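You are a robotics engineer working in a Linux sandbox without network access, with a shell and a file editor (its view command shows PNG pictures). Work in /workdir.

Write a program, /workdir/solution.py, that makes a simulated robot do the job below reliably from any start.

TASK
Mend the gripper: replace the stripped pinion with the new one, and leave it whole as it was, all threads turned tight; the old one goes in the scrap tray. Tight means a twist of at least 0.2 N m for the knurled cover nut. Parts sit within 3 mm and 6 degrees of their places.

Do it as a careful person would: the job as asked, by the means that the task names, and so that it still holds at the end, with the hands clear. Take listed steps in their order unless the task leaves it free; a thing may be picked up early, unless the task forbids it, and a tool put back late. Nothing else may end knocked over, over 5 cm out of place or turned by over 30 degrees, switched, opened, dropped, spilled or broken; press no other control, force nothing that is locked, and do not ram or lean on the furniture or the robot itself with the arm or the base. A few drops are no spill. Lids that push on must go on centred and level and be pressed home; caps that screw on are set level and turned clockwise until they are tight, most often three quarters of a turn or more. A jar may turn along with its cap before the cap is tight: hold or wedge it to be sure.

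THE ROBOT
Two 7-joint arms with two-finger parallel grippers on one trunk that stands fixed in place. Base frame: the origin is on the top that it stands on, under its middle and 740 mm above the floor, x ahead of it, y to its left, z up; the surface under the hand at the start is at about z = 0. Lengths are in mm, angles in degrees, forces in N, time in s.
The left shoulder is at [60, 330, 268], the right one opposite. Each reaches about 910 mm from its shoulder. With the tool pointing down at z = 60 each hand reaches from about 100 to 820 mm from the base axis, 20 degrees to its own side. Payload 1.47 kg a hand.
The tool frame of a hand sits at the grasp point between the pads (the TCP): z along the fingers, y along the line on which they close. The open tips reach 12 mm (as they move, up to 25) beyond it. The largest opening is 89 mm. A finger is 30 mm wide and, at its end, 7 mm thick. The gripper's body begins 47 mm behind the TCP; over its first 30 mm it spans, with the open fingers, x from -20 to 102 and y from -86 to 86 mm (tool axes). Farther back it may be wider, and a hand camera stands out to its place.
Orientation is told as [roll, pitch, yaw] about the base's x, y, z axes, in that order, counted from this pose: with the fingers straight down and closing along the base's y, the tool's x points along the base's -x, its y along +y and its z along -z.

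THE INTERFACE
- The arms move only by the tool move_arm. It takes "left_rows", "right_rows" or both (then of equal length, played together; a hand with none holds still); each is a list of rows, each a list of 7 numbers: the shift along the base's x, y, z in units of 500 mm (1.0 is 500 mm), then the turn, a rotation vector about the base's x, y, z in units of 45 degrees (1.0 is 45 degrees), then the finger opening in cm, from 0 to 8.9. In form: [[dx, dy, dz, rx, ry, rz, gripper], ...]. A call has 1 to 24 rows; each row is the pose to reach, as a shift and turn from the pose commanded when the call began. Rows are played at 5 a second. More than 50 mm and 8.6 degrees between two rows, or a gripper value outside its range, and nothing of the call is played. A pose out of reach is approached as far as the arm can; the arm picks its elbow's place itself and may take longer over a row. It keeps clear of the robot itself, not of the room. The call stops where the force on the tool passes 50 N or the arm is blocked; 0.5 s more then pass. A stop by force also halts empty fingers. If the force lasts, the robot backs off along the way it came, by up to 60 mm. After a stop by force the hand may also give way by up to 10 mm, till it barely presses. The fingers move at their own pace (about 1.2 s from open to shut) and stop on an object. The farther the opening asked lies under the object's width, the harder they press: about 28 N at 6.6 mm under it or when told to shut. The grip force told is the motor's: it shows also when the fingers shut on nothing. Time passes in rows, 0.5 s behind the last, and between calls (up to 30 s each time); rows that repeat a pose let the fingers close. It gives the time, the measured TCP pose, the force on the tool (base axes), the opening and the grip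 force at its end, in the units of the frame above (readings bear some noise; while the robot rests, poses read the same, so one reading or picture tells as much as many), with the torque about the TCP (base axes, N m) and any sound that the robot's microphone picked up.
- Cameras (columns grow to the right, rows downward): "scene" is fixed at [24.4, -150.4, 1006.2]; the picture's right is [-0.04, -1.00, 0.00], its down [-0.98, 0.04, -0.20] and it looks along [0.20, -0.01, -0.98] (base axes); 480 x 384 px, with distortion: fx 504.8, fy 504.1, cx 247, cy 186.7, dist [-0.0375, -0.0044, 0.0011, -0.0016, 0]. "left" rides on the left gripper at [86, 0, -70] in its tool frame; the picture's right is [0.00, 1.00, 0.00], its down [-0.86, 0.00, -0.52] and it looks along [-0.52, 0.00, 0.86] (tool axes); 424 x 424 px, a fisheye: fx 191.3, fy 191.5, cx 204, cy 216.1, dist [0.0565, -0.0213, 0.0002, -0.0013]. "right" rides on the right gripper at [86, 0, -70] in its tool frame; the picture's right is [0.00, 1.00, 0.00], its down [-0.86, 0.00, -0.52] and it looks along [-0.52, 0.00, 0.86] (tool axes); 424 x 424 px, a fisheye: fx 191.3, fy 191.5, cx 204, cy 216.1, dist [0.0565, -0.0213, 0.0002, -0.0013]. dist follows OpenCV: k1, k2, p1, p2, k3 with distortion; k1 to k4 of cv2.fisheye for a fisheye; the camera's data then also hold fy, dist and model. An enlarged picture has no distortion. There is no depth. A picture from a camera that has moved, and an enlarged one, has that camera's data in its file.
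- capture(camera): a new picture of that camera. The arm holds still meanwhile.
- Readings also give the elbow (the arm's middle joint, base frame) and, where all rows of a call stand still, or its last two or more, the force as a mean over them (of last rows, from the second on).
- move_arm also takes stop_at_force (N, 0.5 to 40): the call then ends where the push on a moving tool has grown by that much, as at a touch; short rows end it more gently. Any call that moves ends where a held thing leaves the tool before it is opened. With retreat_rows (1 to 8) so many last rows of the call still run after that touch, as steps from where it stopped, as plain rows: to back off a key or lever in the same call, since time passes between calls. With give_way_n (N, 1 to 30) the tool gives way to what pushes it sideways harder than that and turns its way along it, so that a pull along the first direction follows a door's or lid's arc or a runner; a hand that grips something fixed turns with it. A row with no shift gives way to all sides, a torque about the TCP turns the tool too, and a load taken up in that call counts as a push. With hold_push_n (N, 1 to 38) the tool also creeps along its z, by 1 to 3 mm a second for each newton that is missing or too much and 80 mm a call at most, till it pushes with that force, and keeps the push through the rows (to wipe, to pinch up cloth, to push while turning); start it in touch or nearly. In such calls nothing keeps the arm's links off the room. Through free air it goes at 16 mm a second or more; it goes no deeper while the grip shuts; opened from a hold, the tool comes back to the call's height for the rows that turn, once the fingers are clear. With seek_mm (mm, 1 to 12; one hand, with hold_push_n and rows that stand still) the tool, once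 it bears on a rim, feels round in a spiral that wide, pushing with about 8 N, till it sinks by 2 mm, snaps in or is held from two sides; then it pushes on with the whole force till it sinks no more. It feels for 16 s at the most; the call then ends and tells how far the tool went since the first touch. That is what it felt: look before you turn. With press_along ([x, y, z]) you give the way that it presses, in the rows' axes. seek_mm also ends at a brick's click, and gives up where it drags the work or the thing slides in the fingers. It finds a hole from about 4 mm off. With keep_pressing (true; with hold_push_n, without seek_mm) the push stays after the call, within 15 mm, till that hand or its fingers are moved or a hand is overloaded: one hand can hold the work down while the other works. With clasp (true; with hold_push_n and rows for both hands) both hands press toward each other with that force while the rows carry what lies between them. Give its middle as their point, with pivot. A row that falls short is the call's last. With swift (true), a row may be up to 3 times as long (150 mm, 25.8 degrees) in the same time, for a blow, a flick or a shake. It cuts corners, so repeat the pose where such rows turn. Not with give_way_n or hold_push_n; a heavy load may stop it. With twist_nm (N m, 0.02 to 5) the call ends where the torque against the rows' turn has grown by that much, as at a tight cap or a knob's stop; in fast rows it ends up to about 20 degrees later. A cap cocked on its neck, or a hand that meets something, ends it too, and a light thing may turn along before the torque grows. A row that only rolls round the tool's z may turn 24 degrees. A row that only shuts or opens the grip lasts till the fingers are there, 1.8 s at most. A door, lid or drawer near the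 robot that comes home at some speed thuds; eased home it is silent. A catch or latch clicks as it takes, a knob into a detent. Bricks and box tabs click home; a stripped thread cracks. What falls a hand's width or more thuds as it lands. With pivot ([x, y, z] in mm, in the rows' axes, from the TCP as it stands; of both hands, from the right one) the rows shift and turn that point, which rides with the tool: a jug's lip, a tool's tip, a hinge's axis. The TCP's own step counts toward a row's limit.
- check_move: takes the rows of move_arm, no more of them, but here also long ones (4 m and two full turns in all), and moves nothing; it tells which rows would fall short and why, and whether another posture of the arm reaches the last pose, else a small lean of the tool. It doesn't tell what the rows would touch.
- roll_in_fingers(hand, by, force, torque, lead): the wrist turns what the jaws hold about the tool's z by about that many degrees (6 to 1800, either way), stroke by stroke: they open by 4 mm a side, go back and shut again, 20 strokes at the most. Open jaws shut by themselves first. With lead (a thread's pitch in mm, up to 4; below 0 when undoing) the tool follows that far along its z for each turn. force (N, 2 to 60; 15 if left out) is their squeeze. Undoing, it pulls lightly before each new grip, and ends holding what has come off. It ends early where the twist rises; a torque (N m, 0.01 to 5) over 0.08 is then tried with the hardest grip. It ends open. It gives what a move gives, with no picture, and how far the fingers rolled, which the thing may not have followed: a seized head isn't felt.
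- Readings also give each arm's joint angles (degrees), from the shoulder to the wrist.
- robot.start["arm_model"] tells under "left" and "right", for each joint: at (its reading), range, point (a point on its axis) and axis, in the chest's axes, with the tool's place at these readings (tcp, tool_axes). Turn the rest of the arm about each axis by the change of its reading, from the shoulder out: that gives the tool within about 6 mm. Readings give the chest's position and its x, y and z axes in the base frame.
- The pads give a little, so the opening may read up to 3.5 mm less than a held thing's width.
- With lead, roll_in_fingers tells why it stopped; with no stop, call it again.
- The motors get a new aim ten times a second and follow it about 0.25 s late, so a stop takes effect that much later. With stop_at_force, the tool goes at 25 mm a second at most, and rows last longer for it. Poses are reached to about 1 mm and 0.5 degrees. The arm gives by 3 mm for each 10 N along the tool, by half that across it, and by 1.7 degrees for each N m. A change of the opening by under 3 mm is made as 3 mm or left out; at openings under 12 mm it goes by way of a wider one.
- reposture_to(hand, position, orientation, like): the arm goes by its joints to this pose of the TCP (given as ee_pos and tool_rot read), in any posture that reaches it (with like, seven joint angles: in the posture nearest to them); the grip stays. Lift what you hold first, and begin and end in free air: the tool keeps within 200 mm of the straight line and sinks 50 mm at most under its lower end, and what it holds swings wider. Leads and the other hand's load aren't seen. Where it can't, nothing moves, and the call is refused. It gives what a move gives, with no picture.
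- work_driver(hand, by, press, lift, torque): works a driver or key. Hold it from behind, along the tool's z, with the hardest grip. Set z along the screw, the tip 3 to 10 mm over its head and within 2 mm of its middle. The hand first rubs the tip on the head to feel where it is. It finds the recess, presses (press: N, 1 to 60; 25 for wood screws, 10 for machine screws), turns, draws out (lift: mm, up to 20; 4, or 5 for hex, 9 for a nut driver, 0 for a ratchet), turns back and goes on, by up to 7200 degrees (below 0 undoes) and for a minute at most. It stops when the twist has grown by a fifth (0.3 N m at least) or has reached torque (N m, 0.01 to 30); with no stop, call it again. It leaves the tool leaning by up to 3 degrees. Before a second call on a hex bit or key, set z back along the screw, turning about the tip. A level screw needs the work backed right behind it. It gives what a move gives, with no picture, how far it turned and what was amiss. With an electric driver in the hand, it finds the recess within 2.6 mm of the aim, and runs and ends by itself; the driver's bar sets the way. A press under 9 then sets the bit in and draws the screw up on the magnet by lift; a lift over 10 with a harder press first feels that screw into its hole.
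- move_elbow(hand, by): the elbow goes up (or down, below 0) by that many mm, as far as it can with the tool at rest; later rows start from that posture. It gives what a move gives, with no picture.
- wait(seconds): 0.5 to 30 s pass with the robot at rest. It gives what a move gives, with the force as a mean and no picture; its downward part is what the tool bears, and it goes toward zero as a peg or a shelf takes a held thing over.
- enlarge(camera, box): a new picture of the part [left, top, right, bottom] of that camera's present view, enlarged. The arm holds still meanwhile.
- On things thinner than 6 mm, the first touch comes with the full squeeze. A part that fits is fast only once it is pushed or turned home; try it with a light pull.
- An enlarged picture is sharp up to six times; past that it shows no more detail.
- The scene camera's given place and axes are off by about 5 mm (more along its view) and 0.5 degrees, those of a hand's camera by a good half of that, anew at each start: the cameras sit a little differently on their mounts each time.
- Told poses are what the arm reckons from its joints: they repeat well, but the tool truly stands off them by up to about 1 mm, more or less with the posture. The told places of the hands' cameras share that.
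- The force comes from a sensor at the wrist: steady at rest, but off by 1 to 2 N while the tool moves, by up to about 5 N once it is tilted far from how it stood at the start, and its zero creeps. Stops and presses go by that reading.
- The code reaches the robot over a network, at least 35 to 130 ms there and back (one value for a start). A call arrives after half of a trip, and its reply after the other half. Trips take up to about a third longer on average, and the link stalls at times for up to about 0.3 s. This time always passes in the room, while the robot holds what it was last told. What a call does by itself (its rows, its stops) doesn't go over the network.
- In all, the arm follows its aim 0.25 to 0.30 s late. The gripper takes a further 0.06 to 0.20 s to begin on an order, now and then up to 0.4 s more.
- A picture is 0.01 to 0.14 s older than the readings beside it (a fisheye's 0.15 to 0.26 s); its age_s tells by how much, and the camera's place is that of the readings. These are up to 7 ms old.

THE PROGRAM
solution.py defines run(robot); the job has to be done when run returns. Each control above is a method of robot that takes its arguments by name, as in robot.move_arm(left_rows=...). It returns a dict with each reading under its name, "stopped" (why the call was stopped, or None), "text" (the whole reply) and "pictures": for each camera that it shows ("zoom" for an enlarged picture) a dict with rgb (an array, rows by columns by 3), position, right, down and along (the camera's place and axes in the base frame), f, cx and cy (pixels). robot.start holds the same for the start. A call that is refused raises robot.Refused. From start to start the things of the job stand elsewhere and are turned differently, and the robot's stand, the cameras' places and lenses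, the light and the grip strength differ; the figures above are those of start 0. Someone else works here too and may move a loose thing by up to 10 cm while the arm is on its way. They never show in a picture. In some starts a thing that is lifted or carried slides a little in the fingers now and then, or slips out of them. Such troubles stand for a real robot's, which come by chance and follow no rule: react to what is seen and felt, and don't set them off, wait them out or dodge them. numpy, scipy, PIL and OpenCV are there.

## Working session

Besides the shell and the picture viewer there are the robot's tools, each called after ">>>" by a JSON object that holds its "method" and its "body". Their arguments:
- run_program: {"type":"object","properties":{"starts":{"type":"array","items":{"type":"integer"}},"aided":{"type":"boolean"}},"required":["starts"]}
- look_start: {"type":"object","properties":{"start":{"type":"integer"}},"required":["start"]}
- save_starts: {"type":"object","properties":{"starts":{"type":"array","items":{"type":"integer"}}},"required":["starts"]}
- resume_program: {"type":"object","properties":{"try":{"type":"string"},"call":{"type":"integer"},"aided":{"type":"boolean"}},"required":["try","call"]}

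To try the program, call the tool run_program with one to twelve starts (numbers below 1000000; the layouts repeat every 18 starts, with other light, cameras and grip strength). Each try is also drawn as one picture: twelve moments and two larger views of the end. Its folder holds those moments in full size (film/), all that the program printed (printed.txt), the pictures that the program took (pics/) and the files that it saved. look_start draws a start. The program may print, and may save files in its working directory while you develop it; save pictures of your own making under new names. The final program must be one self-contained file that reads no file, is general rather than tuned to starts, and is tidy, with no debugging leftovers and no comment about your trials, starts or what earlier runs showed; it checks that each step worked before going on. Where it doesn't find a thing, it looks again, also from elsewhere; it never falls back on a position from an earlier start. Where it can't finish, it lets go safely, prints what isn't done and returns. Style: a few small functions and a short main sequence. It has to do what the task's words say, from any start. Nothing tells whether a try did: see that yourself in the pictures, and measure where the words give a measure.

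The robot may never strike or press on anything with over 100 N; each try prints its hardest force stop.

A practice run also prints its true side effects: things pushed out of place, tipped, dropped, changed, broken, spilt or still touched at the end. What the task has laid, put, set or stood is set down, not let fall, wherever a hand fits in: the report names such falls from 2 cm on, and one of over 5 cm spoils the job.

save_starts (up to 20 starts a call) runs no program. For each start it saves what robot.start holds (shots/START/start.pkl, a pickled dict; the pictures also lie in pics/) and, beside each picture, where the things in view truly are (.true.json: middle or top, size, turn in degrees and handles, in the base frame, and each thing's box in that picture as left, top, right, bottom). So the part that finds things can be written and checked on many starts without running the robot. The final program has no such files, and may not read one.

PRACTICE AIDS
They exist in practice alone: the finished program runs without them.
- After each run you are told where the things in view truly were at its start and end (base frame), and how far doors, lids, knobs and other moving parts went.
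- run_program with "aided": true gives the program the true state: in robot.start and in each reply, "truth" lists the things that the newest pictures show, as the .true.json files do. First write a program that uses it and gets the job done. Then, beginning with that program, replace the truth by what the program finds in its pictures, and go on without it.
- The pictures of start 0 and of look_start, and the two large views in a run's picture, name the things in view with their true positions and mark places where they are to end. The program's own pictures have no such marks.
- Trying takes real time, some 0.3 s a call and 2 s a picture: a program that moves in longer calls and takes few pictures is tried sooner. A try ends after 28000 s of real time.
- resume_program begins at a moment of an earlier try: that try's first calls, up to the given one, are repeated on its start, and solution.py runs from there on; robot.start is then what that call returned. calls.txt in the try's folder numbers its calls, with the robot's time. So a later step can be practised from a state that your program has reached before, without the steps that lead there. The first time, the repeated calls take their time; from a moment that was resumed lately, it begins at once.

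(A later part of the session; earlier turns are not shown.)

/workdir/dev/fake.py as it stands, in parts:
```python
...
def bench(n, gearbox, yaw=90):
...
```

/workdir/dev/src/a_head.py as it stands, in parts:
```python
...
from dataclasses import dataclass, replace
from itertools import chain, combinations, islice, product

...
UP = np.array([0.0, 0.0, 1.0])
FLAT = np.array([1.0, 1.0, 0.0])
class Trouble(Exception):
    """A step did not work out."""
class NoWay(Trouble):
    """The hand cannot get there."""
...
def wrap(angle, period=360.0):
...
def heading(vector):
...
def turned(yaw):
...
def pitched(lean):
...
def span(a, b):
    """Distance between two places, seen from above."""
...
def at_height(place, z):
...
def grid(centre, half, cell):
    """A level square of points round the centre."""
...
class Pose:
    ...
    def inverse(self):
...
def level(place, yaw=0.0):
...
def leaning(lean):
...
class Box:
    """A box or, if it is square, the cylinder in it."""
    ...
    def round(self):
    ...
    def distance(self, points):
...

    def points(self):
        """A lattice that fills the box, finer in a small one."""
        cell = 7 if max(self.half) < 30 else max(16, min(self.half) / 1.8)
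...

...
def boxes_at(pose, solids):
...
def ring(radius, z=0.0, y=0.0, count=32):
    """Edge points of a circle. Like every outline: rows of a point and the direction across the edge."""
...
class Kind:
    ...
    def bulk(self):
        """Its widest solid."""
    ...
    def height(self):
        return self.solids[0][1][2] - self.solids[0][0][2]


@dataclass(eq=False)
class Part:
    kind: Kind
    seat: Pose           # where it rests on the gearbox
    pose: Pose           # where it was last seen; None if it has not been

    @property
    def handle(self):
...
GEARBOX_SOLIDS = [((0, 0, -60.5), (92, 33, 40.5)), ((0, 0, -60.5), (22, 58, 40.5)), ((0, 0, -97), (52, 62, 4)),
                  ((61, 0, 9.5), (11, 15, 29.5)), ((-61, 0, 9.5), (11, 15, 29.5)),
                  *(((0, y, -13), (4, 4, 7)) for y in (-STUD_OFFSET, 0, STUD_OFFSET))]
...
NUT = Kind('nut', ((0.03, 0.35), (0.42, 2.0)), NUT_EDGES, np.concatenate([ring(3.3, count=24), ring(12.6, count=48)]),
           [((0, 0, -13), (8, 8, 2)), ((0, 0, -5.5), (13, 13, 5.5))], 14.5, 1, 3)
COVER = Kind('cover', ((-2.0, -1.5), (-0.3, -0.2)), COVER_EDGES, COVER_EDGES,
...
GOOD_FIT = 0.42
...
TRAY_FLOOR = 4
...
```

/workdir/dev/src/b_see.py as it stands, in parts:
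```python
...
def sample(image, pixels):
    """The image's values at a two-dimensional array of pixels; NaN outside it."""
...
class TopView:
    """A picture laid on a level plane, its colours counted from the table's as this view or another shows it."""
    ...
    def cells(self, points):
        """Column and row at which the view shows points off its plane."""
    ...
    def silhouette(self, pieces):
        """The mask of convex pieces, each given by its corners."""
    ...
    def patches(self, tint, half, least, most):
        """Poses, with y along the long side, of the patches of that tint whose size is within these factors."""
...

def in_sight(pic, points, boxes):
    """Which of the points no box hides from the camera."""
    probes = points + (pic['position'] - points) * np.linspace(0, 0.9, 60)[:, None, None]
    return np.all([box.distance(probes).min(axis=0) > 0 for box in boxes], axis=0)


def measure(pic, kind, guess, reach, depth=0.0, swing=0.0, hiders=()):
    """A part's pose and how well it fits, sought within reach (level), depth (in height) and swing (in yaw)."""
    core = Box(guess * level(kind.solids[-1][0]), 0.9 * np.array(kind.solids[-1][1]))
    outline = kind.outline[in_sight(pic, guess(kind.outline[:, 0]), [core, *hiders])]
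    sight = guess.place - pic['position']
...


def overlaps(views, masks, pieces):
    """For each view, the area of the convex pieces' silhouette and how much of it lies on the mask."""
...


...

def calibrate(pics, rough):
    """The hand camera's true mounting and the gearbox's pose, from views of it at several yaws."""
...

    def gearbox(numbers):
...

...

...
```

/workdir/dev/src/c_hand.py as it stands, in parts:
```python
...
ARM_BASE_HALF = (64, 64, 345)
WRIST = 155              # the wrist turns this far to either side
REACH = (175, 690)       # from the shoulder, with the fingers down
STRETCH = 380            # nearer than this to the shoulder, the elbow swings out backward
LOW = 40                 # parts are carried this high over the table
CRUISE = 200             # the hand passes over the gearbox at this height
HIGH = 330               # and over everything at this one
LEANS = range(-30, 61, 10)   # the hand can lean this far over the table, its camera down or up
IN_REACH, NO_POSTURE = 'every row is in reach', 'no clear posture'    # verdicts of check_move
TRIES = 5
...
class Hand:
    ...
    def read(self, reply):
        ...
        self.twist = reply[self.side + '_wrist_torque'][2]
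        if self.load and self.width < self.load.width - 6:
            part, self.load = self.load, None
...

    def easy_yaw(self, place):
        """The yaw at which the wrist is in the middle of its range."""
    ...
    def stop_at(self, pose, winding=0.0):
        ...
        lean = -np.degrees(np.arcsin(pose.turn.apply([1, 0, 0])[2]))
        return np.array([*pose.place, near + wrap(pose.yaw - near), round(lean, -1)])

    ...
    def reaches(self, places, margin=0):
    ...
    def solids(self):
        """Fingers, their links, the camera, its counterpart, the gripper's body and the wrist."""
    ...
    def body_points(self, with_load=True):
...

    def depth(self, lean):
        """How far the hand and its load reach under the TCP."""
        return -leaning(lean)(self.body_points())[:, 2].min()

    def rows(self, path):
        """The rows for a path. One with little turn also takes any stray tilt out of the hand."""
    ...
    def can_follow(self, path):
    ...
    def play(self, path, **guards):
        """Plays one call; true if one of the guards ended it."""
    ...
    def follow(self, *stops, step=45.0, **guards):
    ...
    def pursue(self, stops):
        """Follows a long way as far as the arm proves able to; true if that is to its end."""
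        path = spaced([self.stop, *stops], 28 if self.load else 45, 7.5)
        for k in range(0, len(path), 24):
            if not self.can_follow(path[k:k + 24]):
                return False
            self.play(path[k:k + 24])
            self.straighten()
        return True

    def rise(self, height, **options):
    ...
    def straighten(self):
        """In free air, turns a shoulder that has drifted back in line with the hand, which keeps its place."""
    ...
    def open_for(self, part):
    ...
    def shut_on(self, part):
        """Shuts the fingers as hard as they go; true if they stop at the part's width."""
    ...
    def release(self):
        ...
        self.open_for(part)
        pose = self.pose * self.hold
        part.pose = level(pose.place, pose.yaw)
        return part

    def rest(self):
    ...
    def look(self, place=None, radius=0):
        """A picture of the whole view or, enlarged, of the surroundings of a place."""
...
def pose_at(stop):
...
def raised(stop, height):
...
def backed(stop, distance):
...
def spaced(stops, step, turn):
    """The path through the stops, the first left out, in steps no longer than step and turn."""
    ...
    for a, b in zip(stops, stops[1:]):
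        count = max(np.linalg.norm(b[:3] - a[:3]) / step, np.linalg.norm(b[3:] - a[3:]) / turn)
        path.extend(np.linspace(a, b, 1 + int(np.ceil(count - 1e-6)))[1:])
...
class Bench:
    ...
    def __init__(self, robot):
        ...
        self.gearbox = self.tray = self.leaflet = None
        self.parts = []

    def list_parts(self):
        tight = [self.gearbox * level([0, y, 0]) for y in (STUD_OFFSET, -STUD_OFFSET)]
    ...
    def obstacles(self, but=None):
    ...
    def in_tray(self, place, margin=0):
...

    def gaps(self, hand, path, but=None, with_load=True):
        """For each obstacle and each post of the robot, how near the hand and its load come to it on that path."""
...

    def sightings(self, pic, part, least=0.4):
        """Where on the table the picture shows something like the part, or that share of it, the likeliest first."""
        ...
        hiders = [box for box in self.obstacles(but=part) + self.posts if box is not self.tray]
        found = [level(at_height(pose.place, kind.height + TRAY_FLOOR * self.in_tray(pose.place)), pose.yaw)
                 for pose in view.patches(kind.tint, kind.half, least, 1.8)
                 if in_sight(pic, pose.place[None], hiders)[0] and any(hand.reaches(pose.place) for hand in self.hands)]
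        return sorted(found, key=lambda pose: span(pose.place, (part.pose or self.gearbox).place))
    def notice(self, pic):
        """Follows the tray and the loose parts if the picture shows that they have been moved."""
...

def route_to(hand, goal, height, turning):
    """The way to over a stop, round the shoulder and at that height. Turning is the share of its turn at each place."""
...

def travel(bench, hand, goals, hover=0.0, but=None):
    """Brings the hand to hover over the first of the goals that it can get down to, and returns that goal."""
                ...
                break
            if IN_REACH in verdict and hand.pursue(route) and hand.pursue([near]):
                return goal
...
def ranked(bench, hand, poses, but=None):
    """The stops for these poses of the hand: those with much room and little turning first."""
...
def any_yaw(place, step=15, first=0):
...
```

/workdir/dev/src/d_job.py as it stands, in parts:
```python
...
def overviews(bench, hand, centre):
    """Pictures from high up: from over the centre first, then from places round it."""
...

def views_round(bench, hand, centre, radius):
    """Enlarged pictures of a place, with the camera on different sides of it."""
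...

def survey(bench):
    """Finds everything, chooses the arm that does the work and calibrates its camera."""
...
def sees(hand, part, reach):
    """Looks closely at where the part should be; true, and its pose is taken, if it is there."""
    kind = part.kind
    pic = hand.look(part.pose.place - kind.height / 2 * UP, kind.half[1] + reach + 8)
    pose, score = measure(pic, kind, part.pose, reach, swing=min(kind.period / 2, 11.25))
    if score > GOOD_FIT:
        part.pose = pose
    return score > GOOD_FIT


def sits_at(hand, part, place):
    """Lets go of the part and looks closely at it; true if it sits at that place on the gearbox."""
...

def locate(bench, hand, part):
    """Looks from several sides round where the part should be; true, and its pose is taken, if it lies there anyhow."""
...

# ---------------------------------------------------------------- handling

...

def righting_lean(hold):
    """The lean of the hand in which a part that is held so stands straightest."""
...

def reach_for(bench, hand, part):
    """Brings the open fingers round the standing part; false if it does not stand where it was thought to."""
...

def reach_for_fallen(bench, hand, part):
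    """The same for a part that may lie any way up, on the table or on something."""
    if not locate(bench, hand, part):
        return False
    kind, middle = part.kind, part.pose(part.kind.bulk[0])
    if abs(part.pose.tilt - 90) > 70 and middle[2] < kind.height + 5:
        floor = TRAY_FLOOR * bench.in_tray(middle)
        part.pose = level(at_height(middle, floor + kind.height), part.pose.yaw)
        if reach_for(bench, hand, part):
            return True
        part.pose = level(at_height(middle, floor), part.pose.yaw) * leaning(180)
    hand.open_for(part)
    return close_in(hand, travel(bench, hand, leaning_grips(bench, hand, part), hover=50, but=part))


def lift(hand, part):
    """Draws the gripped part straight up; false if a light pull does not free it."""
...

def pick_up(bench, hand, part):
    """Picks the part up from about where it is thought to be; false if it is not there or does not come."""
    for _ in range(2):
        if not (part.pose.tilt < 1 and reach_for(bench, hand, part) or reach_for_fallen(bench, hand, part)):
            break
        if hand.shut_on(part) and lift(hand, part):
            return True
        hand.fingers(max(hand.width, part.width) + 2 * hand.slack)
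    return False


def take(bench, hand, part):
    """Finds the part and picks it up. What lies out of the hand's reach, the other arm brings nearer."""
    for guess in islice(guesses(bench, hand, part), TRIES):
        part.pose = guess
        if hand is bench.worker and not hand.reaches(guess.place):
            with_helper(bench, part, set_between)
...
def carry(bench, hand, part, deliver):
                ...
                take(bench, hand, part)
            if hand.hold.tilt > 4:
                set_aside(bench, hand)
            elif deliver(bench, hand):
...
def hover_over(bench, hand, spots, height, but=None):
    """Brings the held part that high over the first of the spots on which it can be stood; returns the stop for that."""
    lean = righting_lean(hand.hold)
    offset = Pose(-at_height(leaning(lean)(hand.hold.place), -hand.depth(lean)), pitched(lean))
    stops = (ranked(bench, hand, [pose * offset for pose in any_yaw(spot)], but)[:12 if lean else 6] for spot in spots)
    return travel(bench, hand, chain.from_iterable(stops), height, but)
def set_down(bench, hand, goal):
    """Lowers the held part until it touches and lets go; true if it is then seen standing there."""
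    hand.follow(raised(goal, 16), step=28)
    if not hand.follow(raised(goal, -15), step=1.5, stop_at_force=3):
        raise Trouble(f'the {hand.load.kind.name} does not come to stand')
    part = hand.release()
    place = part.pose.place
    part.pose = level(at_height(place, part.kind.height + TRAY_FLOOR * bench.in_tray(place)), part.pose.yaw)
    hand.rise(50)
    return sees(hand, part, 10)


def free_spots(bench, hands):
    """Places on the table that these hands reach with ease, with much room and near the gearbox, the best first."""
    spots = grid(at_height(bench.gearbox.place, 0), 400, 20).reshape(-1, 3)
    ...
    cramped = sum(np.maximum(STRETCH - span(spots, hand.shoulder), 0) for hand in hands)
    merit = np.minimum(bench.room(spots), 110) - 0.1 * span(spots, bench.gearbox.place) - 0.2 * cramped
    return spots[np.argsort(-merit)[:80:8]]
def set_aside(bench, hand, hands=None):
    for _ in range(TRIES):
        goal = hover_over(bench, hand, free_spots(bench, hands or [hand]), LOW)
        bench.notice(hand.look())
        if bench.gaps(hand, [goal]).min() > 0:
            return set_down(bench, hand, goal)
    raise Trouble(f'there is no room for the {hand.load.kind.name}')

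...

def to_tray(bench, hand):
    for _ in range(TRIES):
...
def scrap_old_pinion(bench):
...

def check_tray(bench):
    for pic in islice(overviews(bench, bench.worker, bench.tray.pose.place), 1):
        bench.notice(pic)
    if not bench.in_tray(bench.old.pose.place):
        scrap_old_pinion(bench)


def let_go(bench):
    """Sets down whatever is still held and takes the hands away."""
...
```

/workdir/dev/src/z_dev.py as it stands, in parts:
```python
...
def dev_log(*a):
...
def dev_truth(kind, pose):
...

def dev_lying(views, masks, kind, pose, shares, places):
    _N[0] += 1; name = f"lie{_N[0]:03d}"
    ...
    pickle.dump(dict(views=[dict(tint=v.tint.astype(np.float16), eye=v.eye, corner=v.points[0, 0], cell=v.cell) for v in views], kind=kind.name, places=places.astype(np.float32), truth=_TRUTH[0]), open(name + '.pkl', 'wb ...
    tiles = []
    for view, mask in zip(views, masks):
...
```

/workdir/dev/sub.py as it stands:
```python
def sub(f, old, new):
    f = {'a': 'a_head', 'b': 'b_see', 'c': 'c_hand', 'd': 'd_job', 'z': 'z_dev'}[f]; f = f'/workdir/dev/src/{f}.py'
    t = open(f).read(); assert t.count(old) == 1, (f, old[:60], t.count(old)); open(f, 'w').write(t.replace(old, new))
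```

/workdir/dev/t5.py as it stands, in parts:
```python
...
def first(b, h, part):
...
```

```bash
cd /workdir/dev; cp -r src src_bak_033; cat > e5.py <<'E'
from sub import sub
import re
def cut(f, start, end, new):
    f = {'a': 'a_head', 'b': 'b_see', 'c': 'c_hand', 'd': 'd_job', 'z': 'z_dev'}[f]; f = f'/workdir/dev/src/{f}.py'
    t = open(f).read(); assert t.count(start) == 1, (start, t.count(start)); i = t.index(start); j = t.index(end, i + 1)
    open(f, 'w').write(t[:i] + new + t[j:])

# geometry
sub('a', '''    def points(self):
        """A lattice''', '''    def rise_over(self, points, margin):
        """How far points have to rise to be clear above the box."""
        up = self.pose.turn.inv().apply(UP) + 1e-9
        middle, half = -self.pose.inverse()(points) / up, np.add(self.half, margin) / abs(up)
        enter, leave = (middle - half).max(axis=-1), (middle + half).min(axis=-1)
        return np.where(enter < leave, leave, 0)

    def points(self):
        """A lattice''')
sub('a', "[((0, 0, -13), (8, 8, 2)), ((0, 0, -5.5), (13, 13, 5.5))], 14.5, 1, 3)", "[((0, 0, -12.5), (8, 8, 2.5)), ((0, 0, -5), (13, 13, 5))], 14.5, 1, 3)\nFLIPPED_NUT = replace(NUT, outline=np.concatenate([ring(3.3, count=24), ring(8), ring(12.75, -5, count=48)]))")
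sub('a', '''        return self.solids[0][1][2] - self.solids[0][0][2]
''', '''        return self.solids[0][1][2] - self.solids[0][0][2]

    @cached_property
    def pieces(self):
        """The corners of each of its solids."""
        return [box.corners() for box in boxes_at(level(np.zeros(3)), self.solids)]

    def lowest(self, pose):
        return min(pose(corners)[:, 2].min() for corners in self.pieces)
''')
sub('a', "from itertools import", "from functools import cached_property\nfrom itertools import")

# pictures
cut('b', 'def overlaps(views', 'def calibrate(', '''def densest(views, masks, size, places):
    """Of the places, the one at which the views' masks show most of a thing of that size; None if they show little."""
    places = np.resize(places, (len(places) // 100 + 1, 100, 3))
    votes = np.nan_to_num([sample(cv2.GaussianBlur(mask.astype(np.float32), (0, 0), size / 4 / view.cell), view.cells(places))
                           for view, mask in zip(views, masks)]).reshape(len(views), -1)
    best = np.sqrt(votes).sum(axis=0).argmax()
    dev_log('DENSEST', places.reshape(-1, 3)[best], votes[:, best])  #DEV
    return places.reshape(-1, 3)[best] if np.sort(votes[:, best])[-2] > 0.25 else None


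def lying_pose(views, masks, kind, centre, floor):
    """The pose, any way up and near the centre, in which a part best covers the views' masks; None if it covers little."""
    def pose(numbers):
        turn = Rotation.from_euler('ZYZ', numbers[3:], degrees=True)
        free = Pose(centre + numbers[:3] - turn.apply(kind.bulk[0]), turn)
        return level(max(floor - kind.lowest(free), 0) * UP) * free

    def overlaps(pose):
        silhouettes = [view.silhouette(map(pose, kind.pieces)) for view in views]
        return np.array([[cv2.countNonZero(area) + 1, cv2.countNonZero(area & mask)] for area, mask in zip(silhouettes, masks)]).T

    def misfit(pose):
        areas, hits = overlaps(pose)
        oddness = min(kind.lowest(pose) - floor, 5) + min(pose.tilt, 100) / 40
        return (0.45 * areas - hits).mean() * views[0].cell ** 2 + 0.1 * kind.half[1] * oddness

    bounds = [(-0.9 * kind.half[1], 0.9 * kind.half[1])] * 3 + [(-200, 200), (-10, 190), (-100, 100)]
    best = pose(differential_evolution(lambda numbers: misfit(pose(numbers)), bounds, maxiter=100, tol=0.002, polish=False, seed=1).x)
    areas, hits = overlaps(best)
    dev_lying(views, masks, kind, best, hits / areas, centre, floor)  #DEV
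    return best if np.sort(hits / areas)[-2] > 0.6 else None


''')

# hand
sub('c', "LEANS = range(-30, 61, 10)   # the hand can lean this far over the table, its camera down or up", "LEANS = range(-60, 61, 10)   # the hand can lean this far, its camera down or up")
sub('c', "round(lean, -1)])", "lean * (abs(lean) > 4.5)])")
sub('c', '''    def depth(self, lean):
        """How far the hand and its load reach under the TCP."""
        return -leaning(lean)(self.body_points())[:, 2].min()

''', '')
sub('c', '''        path = spaced([self.stop, *stops], 28 if self.load else 45, 7.5)
        for k in range(0, len(path), 24):
            if not self.can_follow(path[k:k + 24]):
                return False
            self.play(path[k:k + 24])
            self.straighten()
        return True
''', '''        while stops:
            path = spaced([self.stop, *stops], 28 if self.load else 45, 7.5)
            if not self.can_follow(path[:24]):
                return False
            self.play(path[:24])
            self.straighten()
            stops = path[24:]
        return True
''')
sub('c', "np.linalg.norm(b[3:] - a[3:]) / turn)", "np.linalg.norm((b - a)[3:] * [1, 1.5]) / turn)")
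sub('c', '''        pose = self.pose * self.hold
        part.pose = level(pose.place, pose.yaw)
        return part
''', '''        pose = self.pose * self.hold
        part.pose = level(pose(part.kind.bulk[0]) - part.kind.bulk[0], pose.yaw)
        return part
''')
sub('c', "if self.load and self.width < self.load.width - 6:", "if self.load and self.width < self.load.width / 2:")
cut('c', 'def route_to(', 'def travel(', '''def route_to(hand, goal, height, turning, via=()):
    """The way to over a stop, round the shoulder and at that height. Turning is the share of its turn at each place."""
    corners = np.array([hand.stop[:3], *via, goal[:3]]) - hand.shoulder
    knots = np.cumsum([0, *span(corners[1:], corners[:-1]) + 1])
    way = np.linspace(0, knots[-1], len(turning))
    bearings = np.interp(way, knots, [wrap(heading(corner)) for corner in corners])
    places = hand.shoulder + turned(bearings).apply([1, 0, 0]) * np.interp(way, knots, span(corners, 0))[:, None]
    windings = np.interp(turning, [0, 1], [hand.winding(hand.stop), hand.winding(goal)])
    leans = np.interp(turning, [0, 1], [hand.stop[4], goal[4]])
    return np.column_stack([places + height * UP, bearings + 180 + windings, leans])


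def lowered(bench, hand, route):
    """The route as low as it is clear, so that a part that slips has not far to fall."""
    body = hand.body_points()
    points = np.array([pose_at(stop)(body) for stop in route])
    rises = np.max([LOW - points[..., 2], *(box.rise_over(points, 10) for box in bench.obstacles())], axis=(0, 2))
    return np.array([raised(stop, rise) for stop, rise in zip(route, maximum_filter1d(rises, 3))])


def routes(bench, hand, goal):
    """Ways to over a stop, the low ones first, the hand turning all along, at the beginning or at the end."""
    share = np.linspace(0, 1, 22)
    turnings = (share, np.clip(4 * share, 0, 1), np.clip(4 * share - 3, 0, 1))
    if hand.load and bench.leaflet:
        vias = [[pose([125, 0, 0])] for pose in any_yaw(bench.gearbox.place, 30, bench.gearbox.yaw)]
        ways = [lowered(bench, hand, route_to(hand, goal, 0, turning, via)) for via in [[], *vias] for turning in turnings]
        ways = [way for way in ways if way[:, 2].max() < HIGH and hand.reaches(way[1:-1, :3], -30).all()]
        yield from sorted(ways, key=lambda way: way[1:, 2] ** 2 @ (span(way[1:], way[:-1]) + 1))
    for height in sorted({max(height, goal[2]) for height in ((0, CRUISE, HIGH) if bench.leaflet else [HIGH])}):
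        for turning in turnings:
            yield route_to(hand, goal, height, turning)


''')
sub('c', "hand.pursue(route) and", "hand.pursue(list(route)) and")
sub('c', "        self.parts = []\n", "        self.parts = []\n        self.bad_grips = []\n")

# job
cut('d', 'def views_round(', 'def survey(', '''def views_round(bench, hand, centre, radius, height=CRUISE, aside=0):
    """Enlarged pictures of a place, with the camera on different sides of it."""
    pics, outward = [], (centre - hand.shoulder) * FLAT
    easier = 75 * np.sign(STRETCH - span(outward, 0)) * outward / span(outward, 0)
    for winding, rise in ((-110, 40), (-35, 0), (40, 30), (115, 0)):
        poses = [level(at_height(centre + share * easier, z + rise), hand.easy_yaw(centre) + winding + off) * level([0, y, 0])
                 for share, y, z, off in product((0, 1, 2), (aside, -aside, 0), (height, CRUISE), (0, 20, -20, 40))]
        with suppress(NoWay):
            travel(bench, hand, [hand.stop_at(pose) for pose in poses if hand.reaches(pose.place)
                                 and not (aside and bench.hides(centre, pose(CAMERA_PLACE)))])
            pics.append(hand.look(centre, radius))
    return pics


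''')
sub('c', "WRIST = 155 ", "CAMERA_PLACE = (-86, 0, 70)\nWRIST = 155 ")
sub('c', '''    def sightings(self''', '''    def hides(self, place, eye):
        """Whether the gearbox or the robot's posts stand between a place and a camera."""
        boxes = [box for box in boxes_at(self.gearbox, GEARBOX_SOLIDS) + self.posts if box.distance(place) > 0]
        return not in_sight(eye, place[None], boxes)[0]

    def sightings(self''')
sub('b', '''def in_sight(pic, points, boxes):
    """Which of the points no box hides from the camera."""
    probes = points + (pic['position'] - points)''', '''def in_sight(eye, points, boxes):
    """Which of the points no box hides from a camera at that place."""
    probes = points + (eye - points)''')
sub('b', "in_sight(pic, guess(", "in_sight(pic['position'], guess(")
sub('c', "in_sight(pic, pose.place[None]", "in_sight(pic['position'], pose.place[None]")
sub('d', '''    if score > GOOD_FIT:
        part.pose = pose
    return score > GOOD_FIT


def sits_at''', '''    if score < GOOD_FIT or (kind is NUT and score < measure(pic, FLIPPED_NUT, pose, 5)[1]):
        return False
    part.pose = pose
    return True


def sits_at''')
sub('d', '''true, and its pose is taken, if it is there."""
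    kind = part.kind
    pic = hand.look(part.pose''', '''true, and its pose is taken, if it stands there."""
    kind = part.kind
    pic = hand.look(part.pose''')
cut('d', 'def locate(', '# ---------------------------------------------------------------- handling', '''def colour_masks(bench, hand, part, centre, radius, **viewpoint):
    """Views of a place from several sides, and where each shows the part's colour on no other part."""
    pics = views_round(bench, hand, centre, radius, **viewpoint)
    if len(pics) < 2:
        raise NoWay(f'the {hand.side} camera cannot be brought round the {part.kind.name}')
    table = TopView(hand.look(), centre).table
    views = [TopView(pic, centre, 1.2 * radius, radius / 120, table) for pic in pics]
    others = [Box(box.pose, np.add(box.half, 1.5)).corners() for other in bench.parts
              if other.pose and other is not part and bench.cover not in (part, other)
              for box in boxes_at(other.pose, other.kind.solids)]
    return views, [view.mask(part.kind.tint) & ~view.silhouette(others) for view in views]


def locate(bench, hand, part):
    """Looks from afar, then closely, round where the part should be; true, and its pose is taken, if it lies there anyhow."""
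    kind, centre = part.kind, at_height(part.pose.place, 50)
    places = (grid(centre * FLAT, 125, 5).reshape(-1, 1, 3) + np.arange(5, 125, 5)[:, None] * UP).reshape(-1, 3)
    places = places[np.all([box.distance(places) > 9 for box in bench.posts + [bench.leaflet] if box], axis=0)]
    centre = densest(*colour_masks(bench, hand, part, centre, 160), 2 * kind.half[1], places)
    if centre is None:
        return False
    close = colour_masks(bench, hand, part, centre, 1.3 * kind.half[1] + 20, height=centre[2] + 90, aside=120)
    pose = lying_pose(*close, kind, centre, bench.floor(centre))
    part.pose = pose or part.pose
    return bool(pose)


def guesses(bench, hand, part):
    """Where to look for a part: where it was, wherever a wider view shows something like it, and on the gearbox."""
    centre = bench.gearbox.place
    if part.pose:
        centre = part.pose.place
        yield part.pose
    for pic in chain(overviews(bench, hand, centre), overviews(bench, hand, bench.gearbox.place)):
        bench.notice(pic)
        yield from bench.sightings(pic, part)[:2]
    yield part.seat


''')
sub('c', '''    def gaps(self, hand''', '''    def floor(self, place):
        return TRAY_FLOOR * self.in_tray(place)

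    def standing(self, kind, place, yaw):
        """The pose of a part that stands on the table or in the tray."""
        return level(at_height(place, self.floor(place) + kind.height), yaw)

    def gaps(self, hand''')
sub('c', '''        found = [level(at_height(pose.place, kind.height + TRAY_FLOOR * self.in_tray(pose.place)), pose.yaw)
                 for pose in view.patches(kind.tint, kind.half, least, 1.8)
''', '''        found = [self.standing(kind, pose.place, pose.yaw) for pose in view.patches(kind.tint, kind.half, least, 1.8)
''')
cut('d', 'def righting_lean(', 'def reach_for(', '''def righting(body, kind, hold):
    """How far from upright, at the best, a hand with these points can stand a part that is held so; its lean and height then."""
    options = []
    for lean in LEANS:
        pose, fingers = leaning(lean) * hold, leaning(lean)(body)[:, 2].min()
        fall = kind.lowest(pose) - fingers
        options.append((pose.tilt + 0.05 * abs(lean) + 5 * max(fall - 12, 0), lean, -fingers - min(fall, 0)))
    return min(options)


def leaning_grips(bench, hand, part):
    """The stops at which the hand takes the part across its handle however it lies, those first that let it be righted."""
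    handle, body = part.handle, hand.body_points()
    across, along, axis = handle.pose.turn.as_matrix().T
    lines = turned(np.arange(0, 360, 7.5)).apply([0, 1, 0])
    skews = abs(lines @ axis) if handle.round else np.linalg.norm(np.cross(lines, across), axis=1)
    yaws = 7.5 * np.flatnonzero(skews < skews.min() + 0.15)
    poses = []
    for end, lean, extra in product([0] if handle.round else [-38, 0, 38], (0, -20, 20, -30, 40, 60), (0, 6)):
        point = handle.pose.place + end * along
        sink = leaning(lean)([[15, 0, -25], [-15, 0, -25]])[:, 2].min()
        offset = leaning(lean) * level([-15 * np.sin(np.radians(lean)), 0, 14 + extra])
        offset.place[2] = max(offset.place[2], handle.corners()[:, 2].min() + 2 - point[2] - sink)
        poses += [level(point, yaw) * offset for yaw in yaws]

    def effort(stop):
        hold = pose_at(stop).inverse() * part.pose
        return max(righting(body, part.kind, hold)[0], 20) // 15, hold.tilt // 15

    stops = ranked(bench, hand, poses, but=part)
    yield from sorted((stop for stop in stops if all(np.linalg.norm(stop - bad) > 15 for bad in bench.bad_grips)), key=effort)


def close_in(hand, goal):
    """Advances the open fingers to the stop or until they touch; false if that is well short of it."""
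    hand.follow(backed(goal, 30))
    if not hand.follow(goal, step=4, stop_at_force=6):
        return True
    near = np.linalg.norm((hand.stop - goal)[:3]) < 7
    hand.follow(backed(hand.stop, 2 if near else 40))
    return near


''')
cut('d', 'def reach_for_fallen(', 'def lift(', '''def reach_for_fallen(bench, hand, part):
    """The same for a part that has been seen to lie any way up, on the table or on something."""
    pose = part.pose
    if pose.tilt < 15 and part.kind.lowest(pose) < bench.floor(pose.place) + 3:
        part.pose = bench.standing(part.kind, pose.place, pose.yaw)
        if reach_for(bench, hand, part):
            return True
        part.pose = pose
    hand.open_for(part)
    goal = travel(bench, hand, leaning_grips(bench, hand, part), hover=50, but=part)
    bench.bad_grips.append(goal)
    return close_in(hand, goal)


''')
cut('d', 'def pick_up(', 'def take(', '''def pick_up(bench, hand, part):
    """Picks the part up from about where it is thought to be; false if it is not there or does not come."""
    bench.bad_grips = []
    for _ in range(TRIES):
        if part.pose.tilt > 0.1 or not reach_for(bench, hand, part):
            if not locate(bench, hand, part):
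                break
            if not reach_for_fallen(bench, hand, part):
                continue
        if hand.shut_on(part) and lift(hand, part):
            return True
        hand.fingers(max(hand.width, part.width) + 2 * hand.slack)
    return False


''')
sub('d', "for guess in islice(guesses(bench, hand, part), TRIES):", "for guess in islice(guesses(bench, hand, part), 2 * TRIES):")
sub('d', "            if hand.hold.tilt > 4:\n", "            if hand.hold.tilt > 4 and deliver is not to_tray:\n")
sub('d', '''    lean = righting_lean(hand.hold)
    offset = Pose(-at_height(leaning(lean)(hand.hold.place), -hand.depth(lean)), pitched(lean))
''', '''    _, lean, depth = righting(hand.body_points(with_load=False), hand.load.kind, hand.hold)
    offset = Pose(-at_height((leaning(lean) * hand.hold)(hand.load.kind.bulk[0]), -depth), pitched(lean))
''')
sub('d', '''    place = part.pose.place
    part.pose = level(at_height(place, part.kind.height + TRAY_FLOOR * bench.in_tray(place)), part.pose.yaw)
    hand.rise(50)
''', '''    part.pose = bench.standing(part.kind, part.pose.place, part.pose.yaw)
    hand.follow(backed(hand.stop, 50))
''')
sub('d', "    hand.follow(raised(goal, 16), step=28)\n", "    hand.follow(raised(goal, 20), raised(goal, 16), step=28)\n") if 0 else None
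sub('d', '''def free_spots(bench, hands):
    """Places on the table that these hands reach with ease, with much room and near the gearbox, the best first."""''', '''def free_spots(bench, hands, near):
    """Places on the table that these hands reach with ease, with much room and near that place, the best first."""''')
sub('d', "0.1 * span(spots, bench.gearbox.place)", "0.1 * span(spots, near)")
sub('d', "free_spots(bench, hands or [hand])", "free_spots(bench, hands or [hand], hand.pose.place)")
sub('d', '''            return set_down(bench, hand, goal)
    raise Trouble('the scrap tray is not to be found')''', '''            return set_down(bench, hand, goal) or is_scrapped(bench, hand)
    raise Trouble('the scrap tray is not to be found')''')
sub('d', '''def to_tray(bench, hand):''', '''def is_scrapped(bench, hand):
    """Whether a view from above shows the old pinion in the tray."""
    for pic in islice(overviews(bench, hand, bench.tray.pose.place), 2):
        bench.notice(pic)
        if any(bench.in_tray(pose.place) for pose in bench.sightings(pic, bench.old)):
            return True
    return False


def to_tray(bench, hand):''')
cut('d', 'def check_tray(', 'def let_go(', '''def check_tray(bench):
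    if not is_scrapped(bench, bench.worker):
        scrap_old_pinion(bench)


''')
cut('z', 'def dev_lying(', '    tiles = []', '''def dev_lying(views, masks, kind, pose, shares, guess, floor):
    _N[0] += 1; name = f"lie{_N[0]:03d}"
    centre = pose([0, 0, -kind.height / 2])
    dev_log('LYING', name, kind.name, 'centre', centre, 'tilt', pose.tilt, 'axis', pose.turn.apply(UP), 'yaw', pose.yaw, 'low', kind.lowest(pose), 'shares', np.array(shares), dev_truth(kind, level(centre)))
    pickle.dump(dict(views=[dict(tint=v.tint.astype(np.float16), eye=v.eye, corner=v.points[0, 0], cell=v.cell) for v in views], masks=masks, kind=kind.name, centre=guess, floor=floor, truth=dev_truth(kind, level(centre))), open(name + '.pkl', 'wb'))
''')
E
python3 e5.py; python3 build.py torture=3 seed=1; cat > t10.py <<'E'
from fake import *
import time, glob
np.set_printoptions(precision=0, suppress=True, linewidth=200)
def load(f):
    d = pickle.load(open(f, 'rb')); P = lambda p: S.Pose(p[0], S.Rotation.from_quat(p[1]))
    return d['pic'], P(d['guess']), P(d['pose']), d['options'], d['kind']
res = []
for f in sorted(glob.glob('/workdir/runs/027*/fit*.pkl')):
    pic, g, p, o, k = load(f)
    if k == 'nut' and not o['depth'] and not o['hiders']:
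        pose, s = S.measure(pic, S.NUT, p, 4)
        if s > 0.42: res.append((s - S.measure(pic, S.FLIPPED_NUT, pose, 5)[1], s, f[-22:]))
print(len(res)); [print(r) for r in sorted(res)[:6]]
res = []
for k in (12,13,15,16,18,19,21,22,28,29,31,32,33,34,35,37,38):
    pic, g, p, o, _ = load('/workdir/runs/033_start25/fit%03d.pkl' % k)
    pose, s = S.measure(pic, S.NUT, p, 4); res.append(round(s - S.measure(pic, S.FLIPPED_NUT, pose, 5)[1], 2))
print(res)
E
python3 t10.py
```

```text
1606 lines
120
(np.float64(0.22082313473275944), np.float64(0.5987003023375379), '027_start12/fit025.pkl')
(np.float64(0.24118211761458802), np.float64(0.5885712455546136), '/027_start1/fit038.pkl')
(np.float64(0.2415203017223369), np.float64(0.5953357784758507), '027_start11/fit026.pkl')
(np.float64(0.25208647477905993), np.float64(0.6096892622989779), '/027_start8/fit031.pkl')
(np.float64(0.2571590154355383), np.float64(0.5800553638265509), '027_start10/fit025.pkl')
(np.float64(0.26003633941111204), np.float64(0.6162498480287643), '/027_start9/fit025.pkl')
[np.float64(-0.13), np.float64(-0.35), np.float64(-0.09), np.float64(-0.28), np.float64(-0.09), np.float64(-0.26), np.float64(-0.14), np.float64(-0.21), np.float64(-0.07), np.float64(-0.21), np.float64(-0.07), np.float64(-0.21), np.float64(-0.21), np.float64(-0.08), np.float64(-0.35), np.float64(-0.09), np.float64(-0.27)]
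```

```bash
cd /workdir/dev; wc -l src/*.py; ls; ls ../runs | tail -20
```

```text
  245 src/a_head.py
  264 src/b_see.py
  392 src/c_hand.py
  553 src/d_job.py
  152 src/z_dev.py
 1606 total
base.py
build.py
e2.py
e3.py
e4.py
e5.py
elb.py
exp
fake.py
kin.py
lg.sh
lib0.py
m1.png
m11.npy
m2.png
mont.py
scenes0.png
scenes1.png
see.py
src
src_bak_023
src_bak_026
src_bak_027
src_bak_033
src_v1
sub.py
t1.py
t10.py
t2.py
t3.py
t4.py
t5.py
t6.py
t7.py
t8.py
t9.py
v.py
vis.py
027_start1
027_start10
027_start11
027_start12
027_start14
027_start15
027_start16
027_start17
027_start7
027_start8
027_start9
028_start0
029_start0
030_start14
030_start2
031_start14
032_start23
032_start32
033_start25
033_start28
```

```bash
cd /workdir/dev; cat src/a_head.py
```

```text
"""Mend the rack gripper: nuts off, cover off, change the pinion, cover on, nuts tight.

Lengths are in mm, angles in degrees, forces in N and twists in N m. The gripper that is being
mended is called the gearbox here, to tell it from the robot's own hands. A part's place is the
middle of its top face; its yaw is that of a hand that grips it, the fingers closing along its y.
"""
from contextlib import suppress
from dataclasses import dataclass, replace
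from functools import cached_property
from itertools import chain, combinations, islice, product

import cv2
import numpy as np
from scipy.ndimage import gaussian_filter1d, maximum_filter1d
from scipy.optimize import differential_evolution, least_squares
from scipy.spatial.transform import Rotation

UP = np.array([0.0, 0.0, 1.0])
FLAT = np.array([1.0, 1.0, 0.0])


class Trouble(Exception):
    """A step did not work out."""


class NoWay(Trouble):
    """The hand cannot get there."""


class Slipped(Trouble):
    """The part is no longer in the fingers."""


# ---------------------------------------------------------------- geometry

def wrap(angle, period=360.0):
    return (angle + period / 2) % period - period / 2


def heading(vector):
    return np.degrees(np.arctan2(vector[1], vector[0]))


def turned(yaw):
    return Rotation.from_euler('z', yaw, degrees=True)


def pitched(lean):
    return Rotation.from_euler('y', lean, degrees=True)


def span(a, b):
    """Distance between two places, seen from above."""
    return np.linalg.norm((np.asarray(a, float) - b)[..., :2], axis=-1)


def at_height(place, z):
    return place * FLAT + z * UP


def grid(centre, half, cell):
    """A level square of points round the centre."""
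    line = np.arange(-round(half / cell), round(half / cell) + 1) * cell
    x, y = np.meshgrid(line, line, indexing='ij')
    return centre + np.stack([x, y, 0 * x], axis=-1)


@dataclass
class Pose:
    place: np.ndarray
    turn: Rotation

    @property
    def yaw(self):
        return heading(self.turn.apply([1, 0, 0]))

    @property
    def tilt(self):
        return np.degrees(np.arccos(np.clip(self.turn.apply(UP)[2], -1, 1)))

    def inverse(self):
        return Pose(-self.turn.inv().apply(self.place), self.turn.inv())

    def __call__(self, points):
        return np.asarray(points, float) @ self.turn.as_matrix().T + self.place

    def __mul__(self, other):
        return Pose(self(other.place), self.turn * other.turn)


def level(place, yaw=0.0):
    return Pose(np.array(place, float), turned(yaw))


def leaning(lean):
    return Pose(np.zeros(3), pitched(lean))


@dataclass
class Box:
    """A box or, if it is square, the cylinder in it."""
    pose: Pose
    half: tuple

    @property
    def round(self):
        return self.half[0] == self.half[1]

    def distance(self, points):
        local = abs(self.pose.inverse()(points))
        if self.round:
            local[..., 0], local[..., 1] = span(local, 0), 0
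        return np.linalg.norm(np.maximum(local - self.half, 0), axis=-1)

    def rise_over(self, points, margin):
        """How far points have to rise to be clear above the box."""
        up = self.pose.turn.inv().apply(UP) + 1e-9
        middle, half = -self.pose.inverse()(points) / up, np.add(self.half, margin) / abs(up)
        enter, leave = (middle - half).max(axis=-1), (middle + half).min(axis=-1)
        return np.where(enter < leave, leave, 0)

    def points(self):
        """A lattice that fills the box, finer in a small one."""
        cell = 7 if max(self.half) < 30 else max(16, min(self.half) / 1.8)
        lines = [np.linspace(-h, h, 2 + int(2 * h / cell)) for h in self.half]
        return self.pose(np.stack(np.meshgrid(*lines), axis=-1).reshape(-1, 3))

    def corners(self):
        rim = ring(1, count=16)[:, 0] if self.round else np.array(list(product((-1, 1), (-1, 1), [0])))
        return self.pose(np.concatenate([rim - UP, rim + UP]) * self.half)


def boxes_at(pose, solids):
    return [Box(pose * level(middle), half) for middle, half in solids]


# ---------------------------------------------------------------- the parts

def ring(radius, z=0.0, y=0.0, count=32):
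    """Edge points of a circle. Like every outline: rows of a point and the direction across the edge."""
    out = turned(np.arange(count) * 360 / count).apply([1, 0, 0])
    return np.stack([out * radius + [0, y, z], out], axis=1)


def edge(start, end, count):
    points = np.linspace(start, end, 2 * count + 1)[1::2]
    across = np.cross(np.subtract(end, start), UP) / span(end, start)
    return np.stack([points, np.tile(across, (count, 1))], axis=1)


def repeated(outline, count):
    return np.concatenate([outline @ turned(k * 360 / count).as_matrix().T for k in range(count)])


@dataclass(eq=False)
class Kind:
    name: str
    tint: tuple          # lowest and highest log(red / green) and log(green / blue), the table's being zero
    outline: np.ndarray
    shaded: np.ndarray   # its outline in the shade of the fingers
    solids: list         # middles and half sizes of the boxes that hold it, from its foot up
    grip: float          # height of the TCP over its top
    period: float        # it looks the same after this turn
    entry: float         # how far it slides onto its shaft or studs

    @property
    def bulk(self):
        """Its widest solid."""
        return max(self.solids, key=lambda solid: solid[1])

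    @property
    def half(self):
        return self.bulk[1]

    @property
    def height(self):
        return self.solids[0][1][2] - self.solids[0][0][2]

    @cached_property
    def pieces(self):
        """The corners of each of its solids."""
        return [box.corners() for box in boxes_at(level(np.zeros(3)), self.solids)]

    def lowest(self, pose):
        return min(pose(corners)[:, 2].min() for corners in self.pieces)


@dataclass(eq=False)
class Part:
    kind: Kind
    seat: Pose           # where it rests on the gearbox
    pose: Pose           # where it was last seen; None if it has not been

    @property
    def handle(self):
        """The box by which it is gripped: the upper one or, if it has toppled, the widest."""
        return boxes_at(self.pose, [self.kind.solids[-1] if self.pose.tilt < 40 else self.kind.bulk])[0]

    @property
    def width(self):
        return 2 * self.handle.half[0]


STUD_OFFSET = 47         # the two studs, from the gearbox's middle along its y
COVER_TOP = 101          # top of the cover's boss and of the tight nuts; the gearbox's pose is counted here
PINION_TOP = 96
RACK_HEIGHT = 10
THREAD_TURNS = 6
THREAD_PITCH = 1.0
TIGHT = 0.22             # the twist that a nut has to withstand
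TOO_TIGHT = 0.4
GEARBOX_SOLIDS = [((0, 0, -60.5), (92, 33, 40.5)), ((0, 0, -60.5), (22, 58, 40.5)), ((0, 0, -97), (52, 62, 4)),
                  ((61, 0, 9.5), (11, 15, 29.5)), ((-61, 0, 9.5), (11, 15, 29.5)),
                  *(((0, y, -13), (4, 4, 7)) for y in (-STUD_OFFSET, 0, STUD_OFFSET))]

NUT_EDGES = np.concatenate([ring(3.3, count=24), ring(12.75, count=48)])
COVER_EDGES = np.concatenate([
    ring(8.6), ring(12.3),
    repeated(np.concatenate([ring(3.6, -15, STUD_OFFSET, 12), edge((24, -58, -15), (24, 58, -15), 16),
                             edge((-24, 58, -15), (24, 58, -15), 8)]), 2)])
TEETH = repeated(np.concatenate([edge((15.5, 1.55, -16), (18, 0.6, -16), 2), edge((15.5, -1.55, -16), (18, -0.6, -16), 2),
                                 edge((13.4, 2.2, -16), (13.2, 3.1, -16), 1)]), 16)

NUT = Kind('nut', ((0.03, 0.35), (0.42, 2.0)), NUT_EDGES, np.concatenate([ring(3.3, count=24), ring(12.6, count=48)]),
           [((0, 0, -12.5), (8, 8, 2.5)), ((0, 0, -5), (13, 13, 5))], 14.5, 1, 3)
FLIPPED_NUT = replace(NUT, outline=np.concatenate([ring(3.3, count=24), ring(8), ring(12.75, -5, count=48)]))
COVER = Kind('cover', ((-2.0, -1.5), (-0.3, -0.2)), COVER_EDGES, COVER_EDGES,
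             [((0, 0, -17.5), (24, 58, 2.5)), ((0, 0, -7.5), (13, 13, 7.5))], 12, 180, 15)
NEW_PINION = Kind('new pinion', ((-0.02, 0.022), (0.07, 0.12)),
                  np.concatenate([ring(4.2, -0.2), ring(8.05, -0.8), TEETH]), np.concatenate([ring(4.65), ring(7.25), TEETH]),
                  [((0, 0, -21), (18, 18, 5)), ((0, 0, -8), (8, 8, 8))], 11.5, 22.5, 19)
OLD_PINION = replace(NEW_PINION, name='stripped pinion', tint=((0.08, 0.2), (0.35, 0.6)))
CLOSED = replace(COVER, name='closed gearbox', outline=np.concatenate([
    COVER_EDGES[abs(COVER_EDGES[:, 0, 1]) < 32], repeated(NUT_EDGES + [[0, STUD_OFFSET, 0], [0, 0, 0]], 2)]))
GOOD_FIT = 0.42

TRAY_TINT = ((0.35, -0.15), (2.0, 0.25))
TRAY_HALF = (50, 65, 14)
TRAY_FLOOR = 4
PAPER_TINT = ((-0.02, 0.04), (0.1, 0.16))
LEAFLET_HALF = (30, 210, 149)    # with the prop behind its sheet
LEAFLET_LEAN = 27
LEAFLET_DEPTH = 90               # how far its prop reaches back from its middle
```

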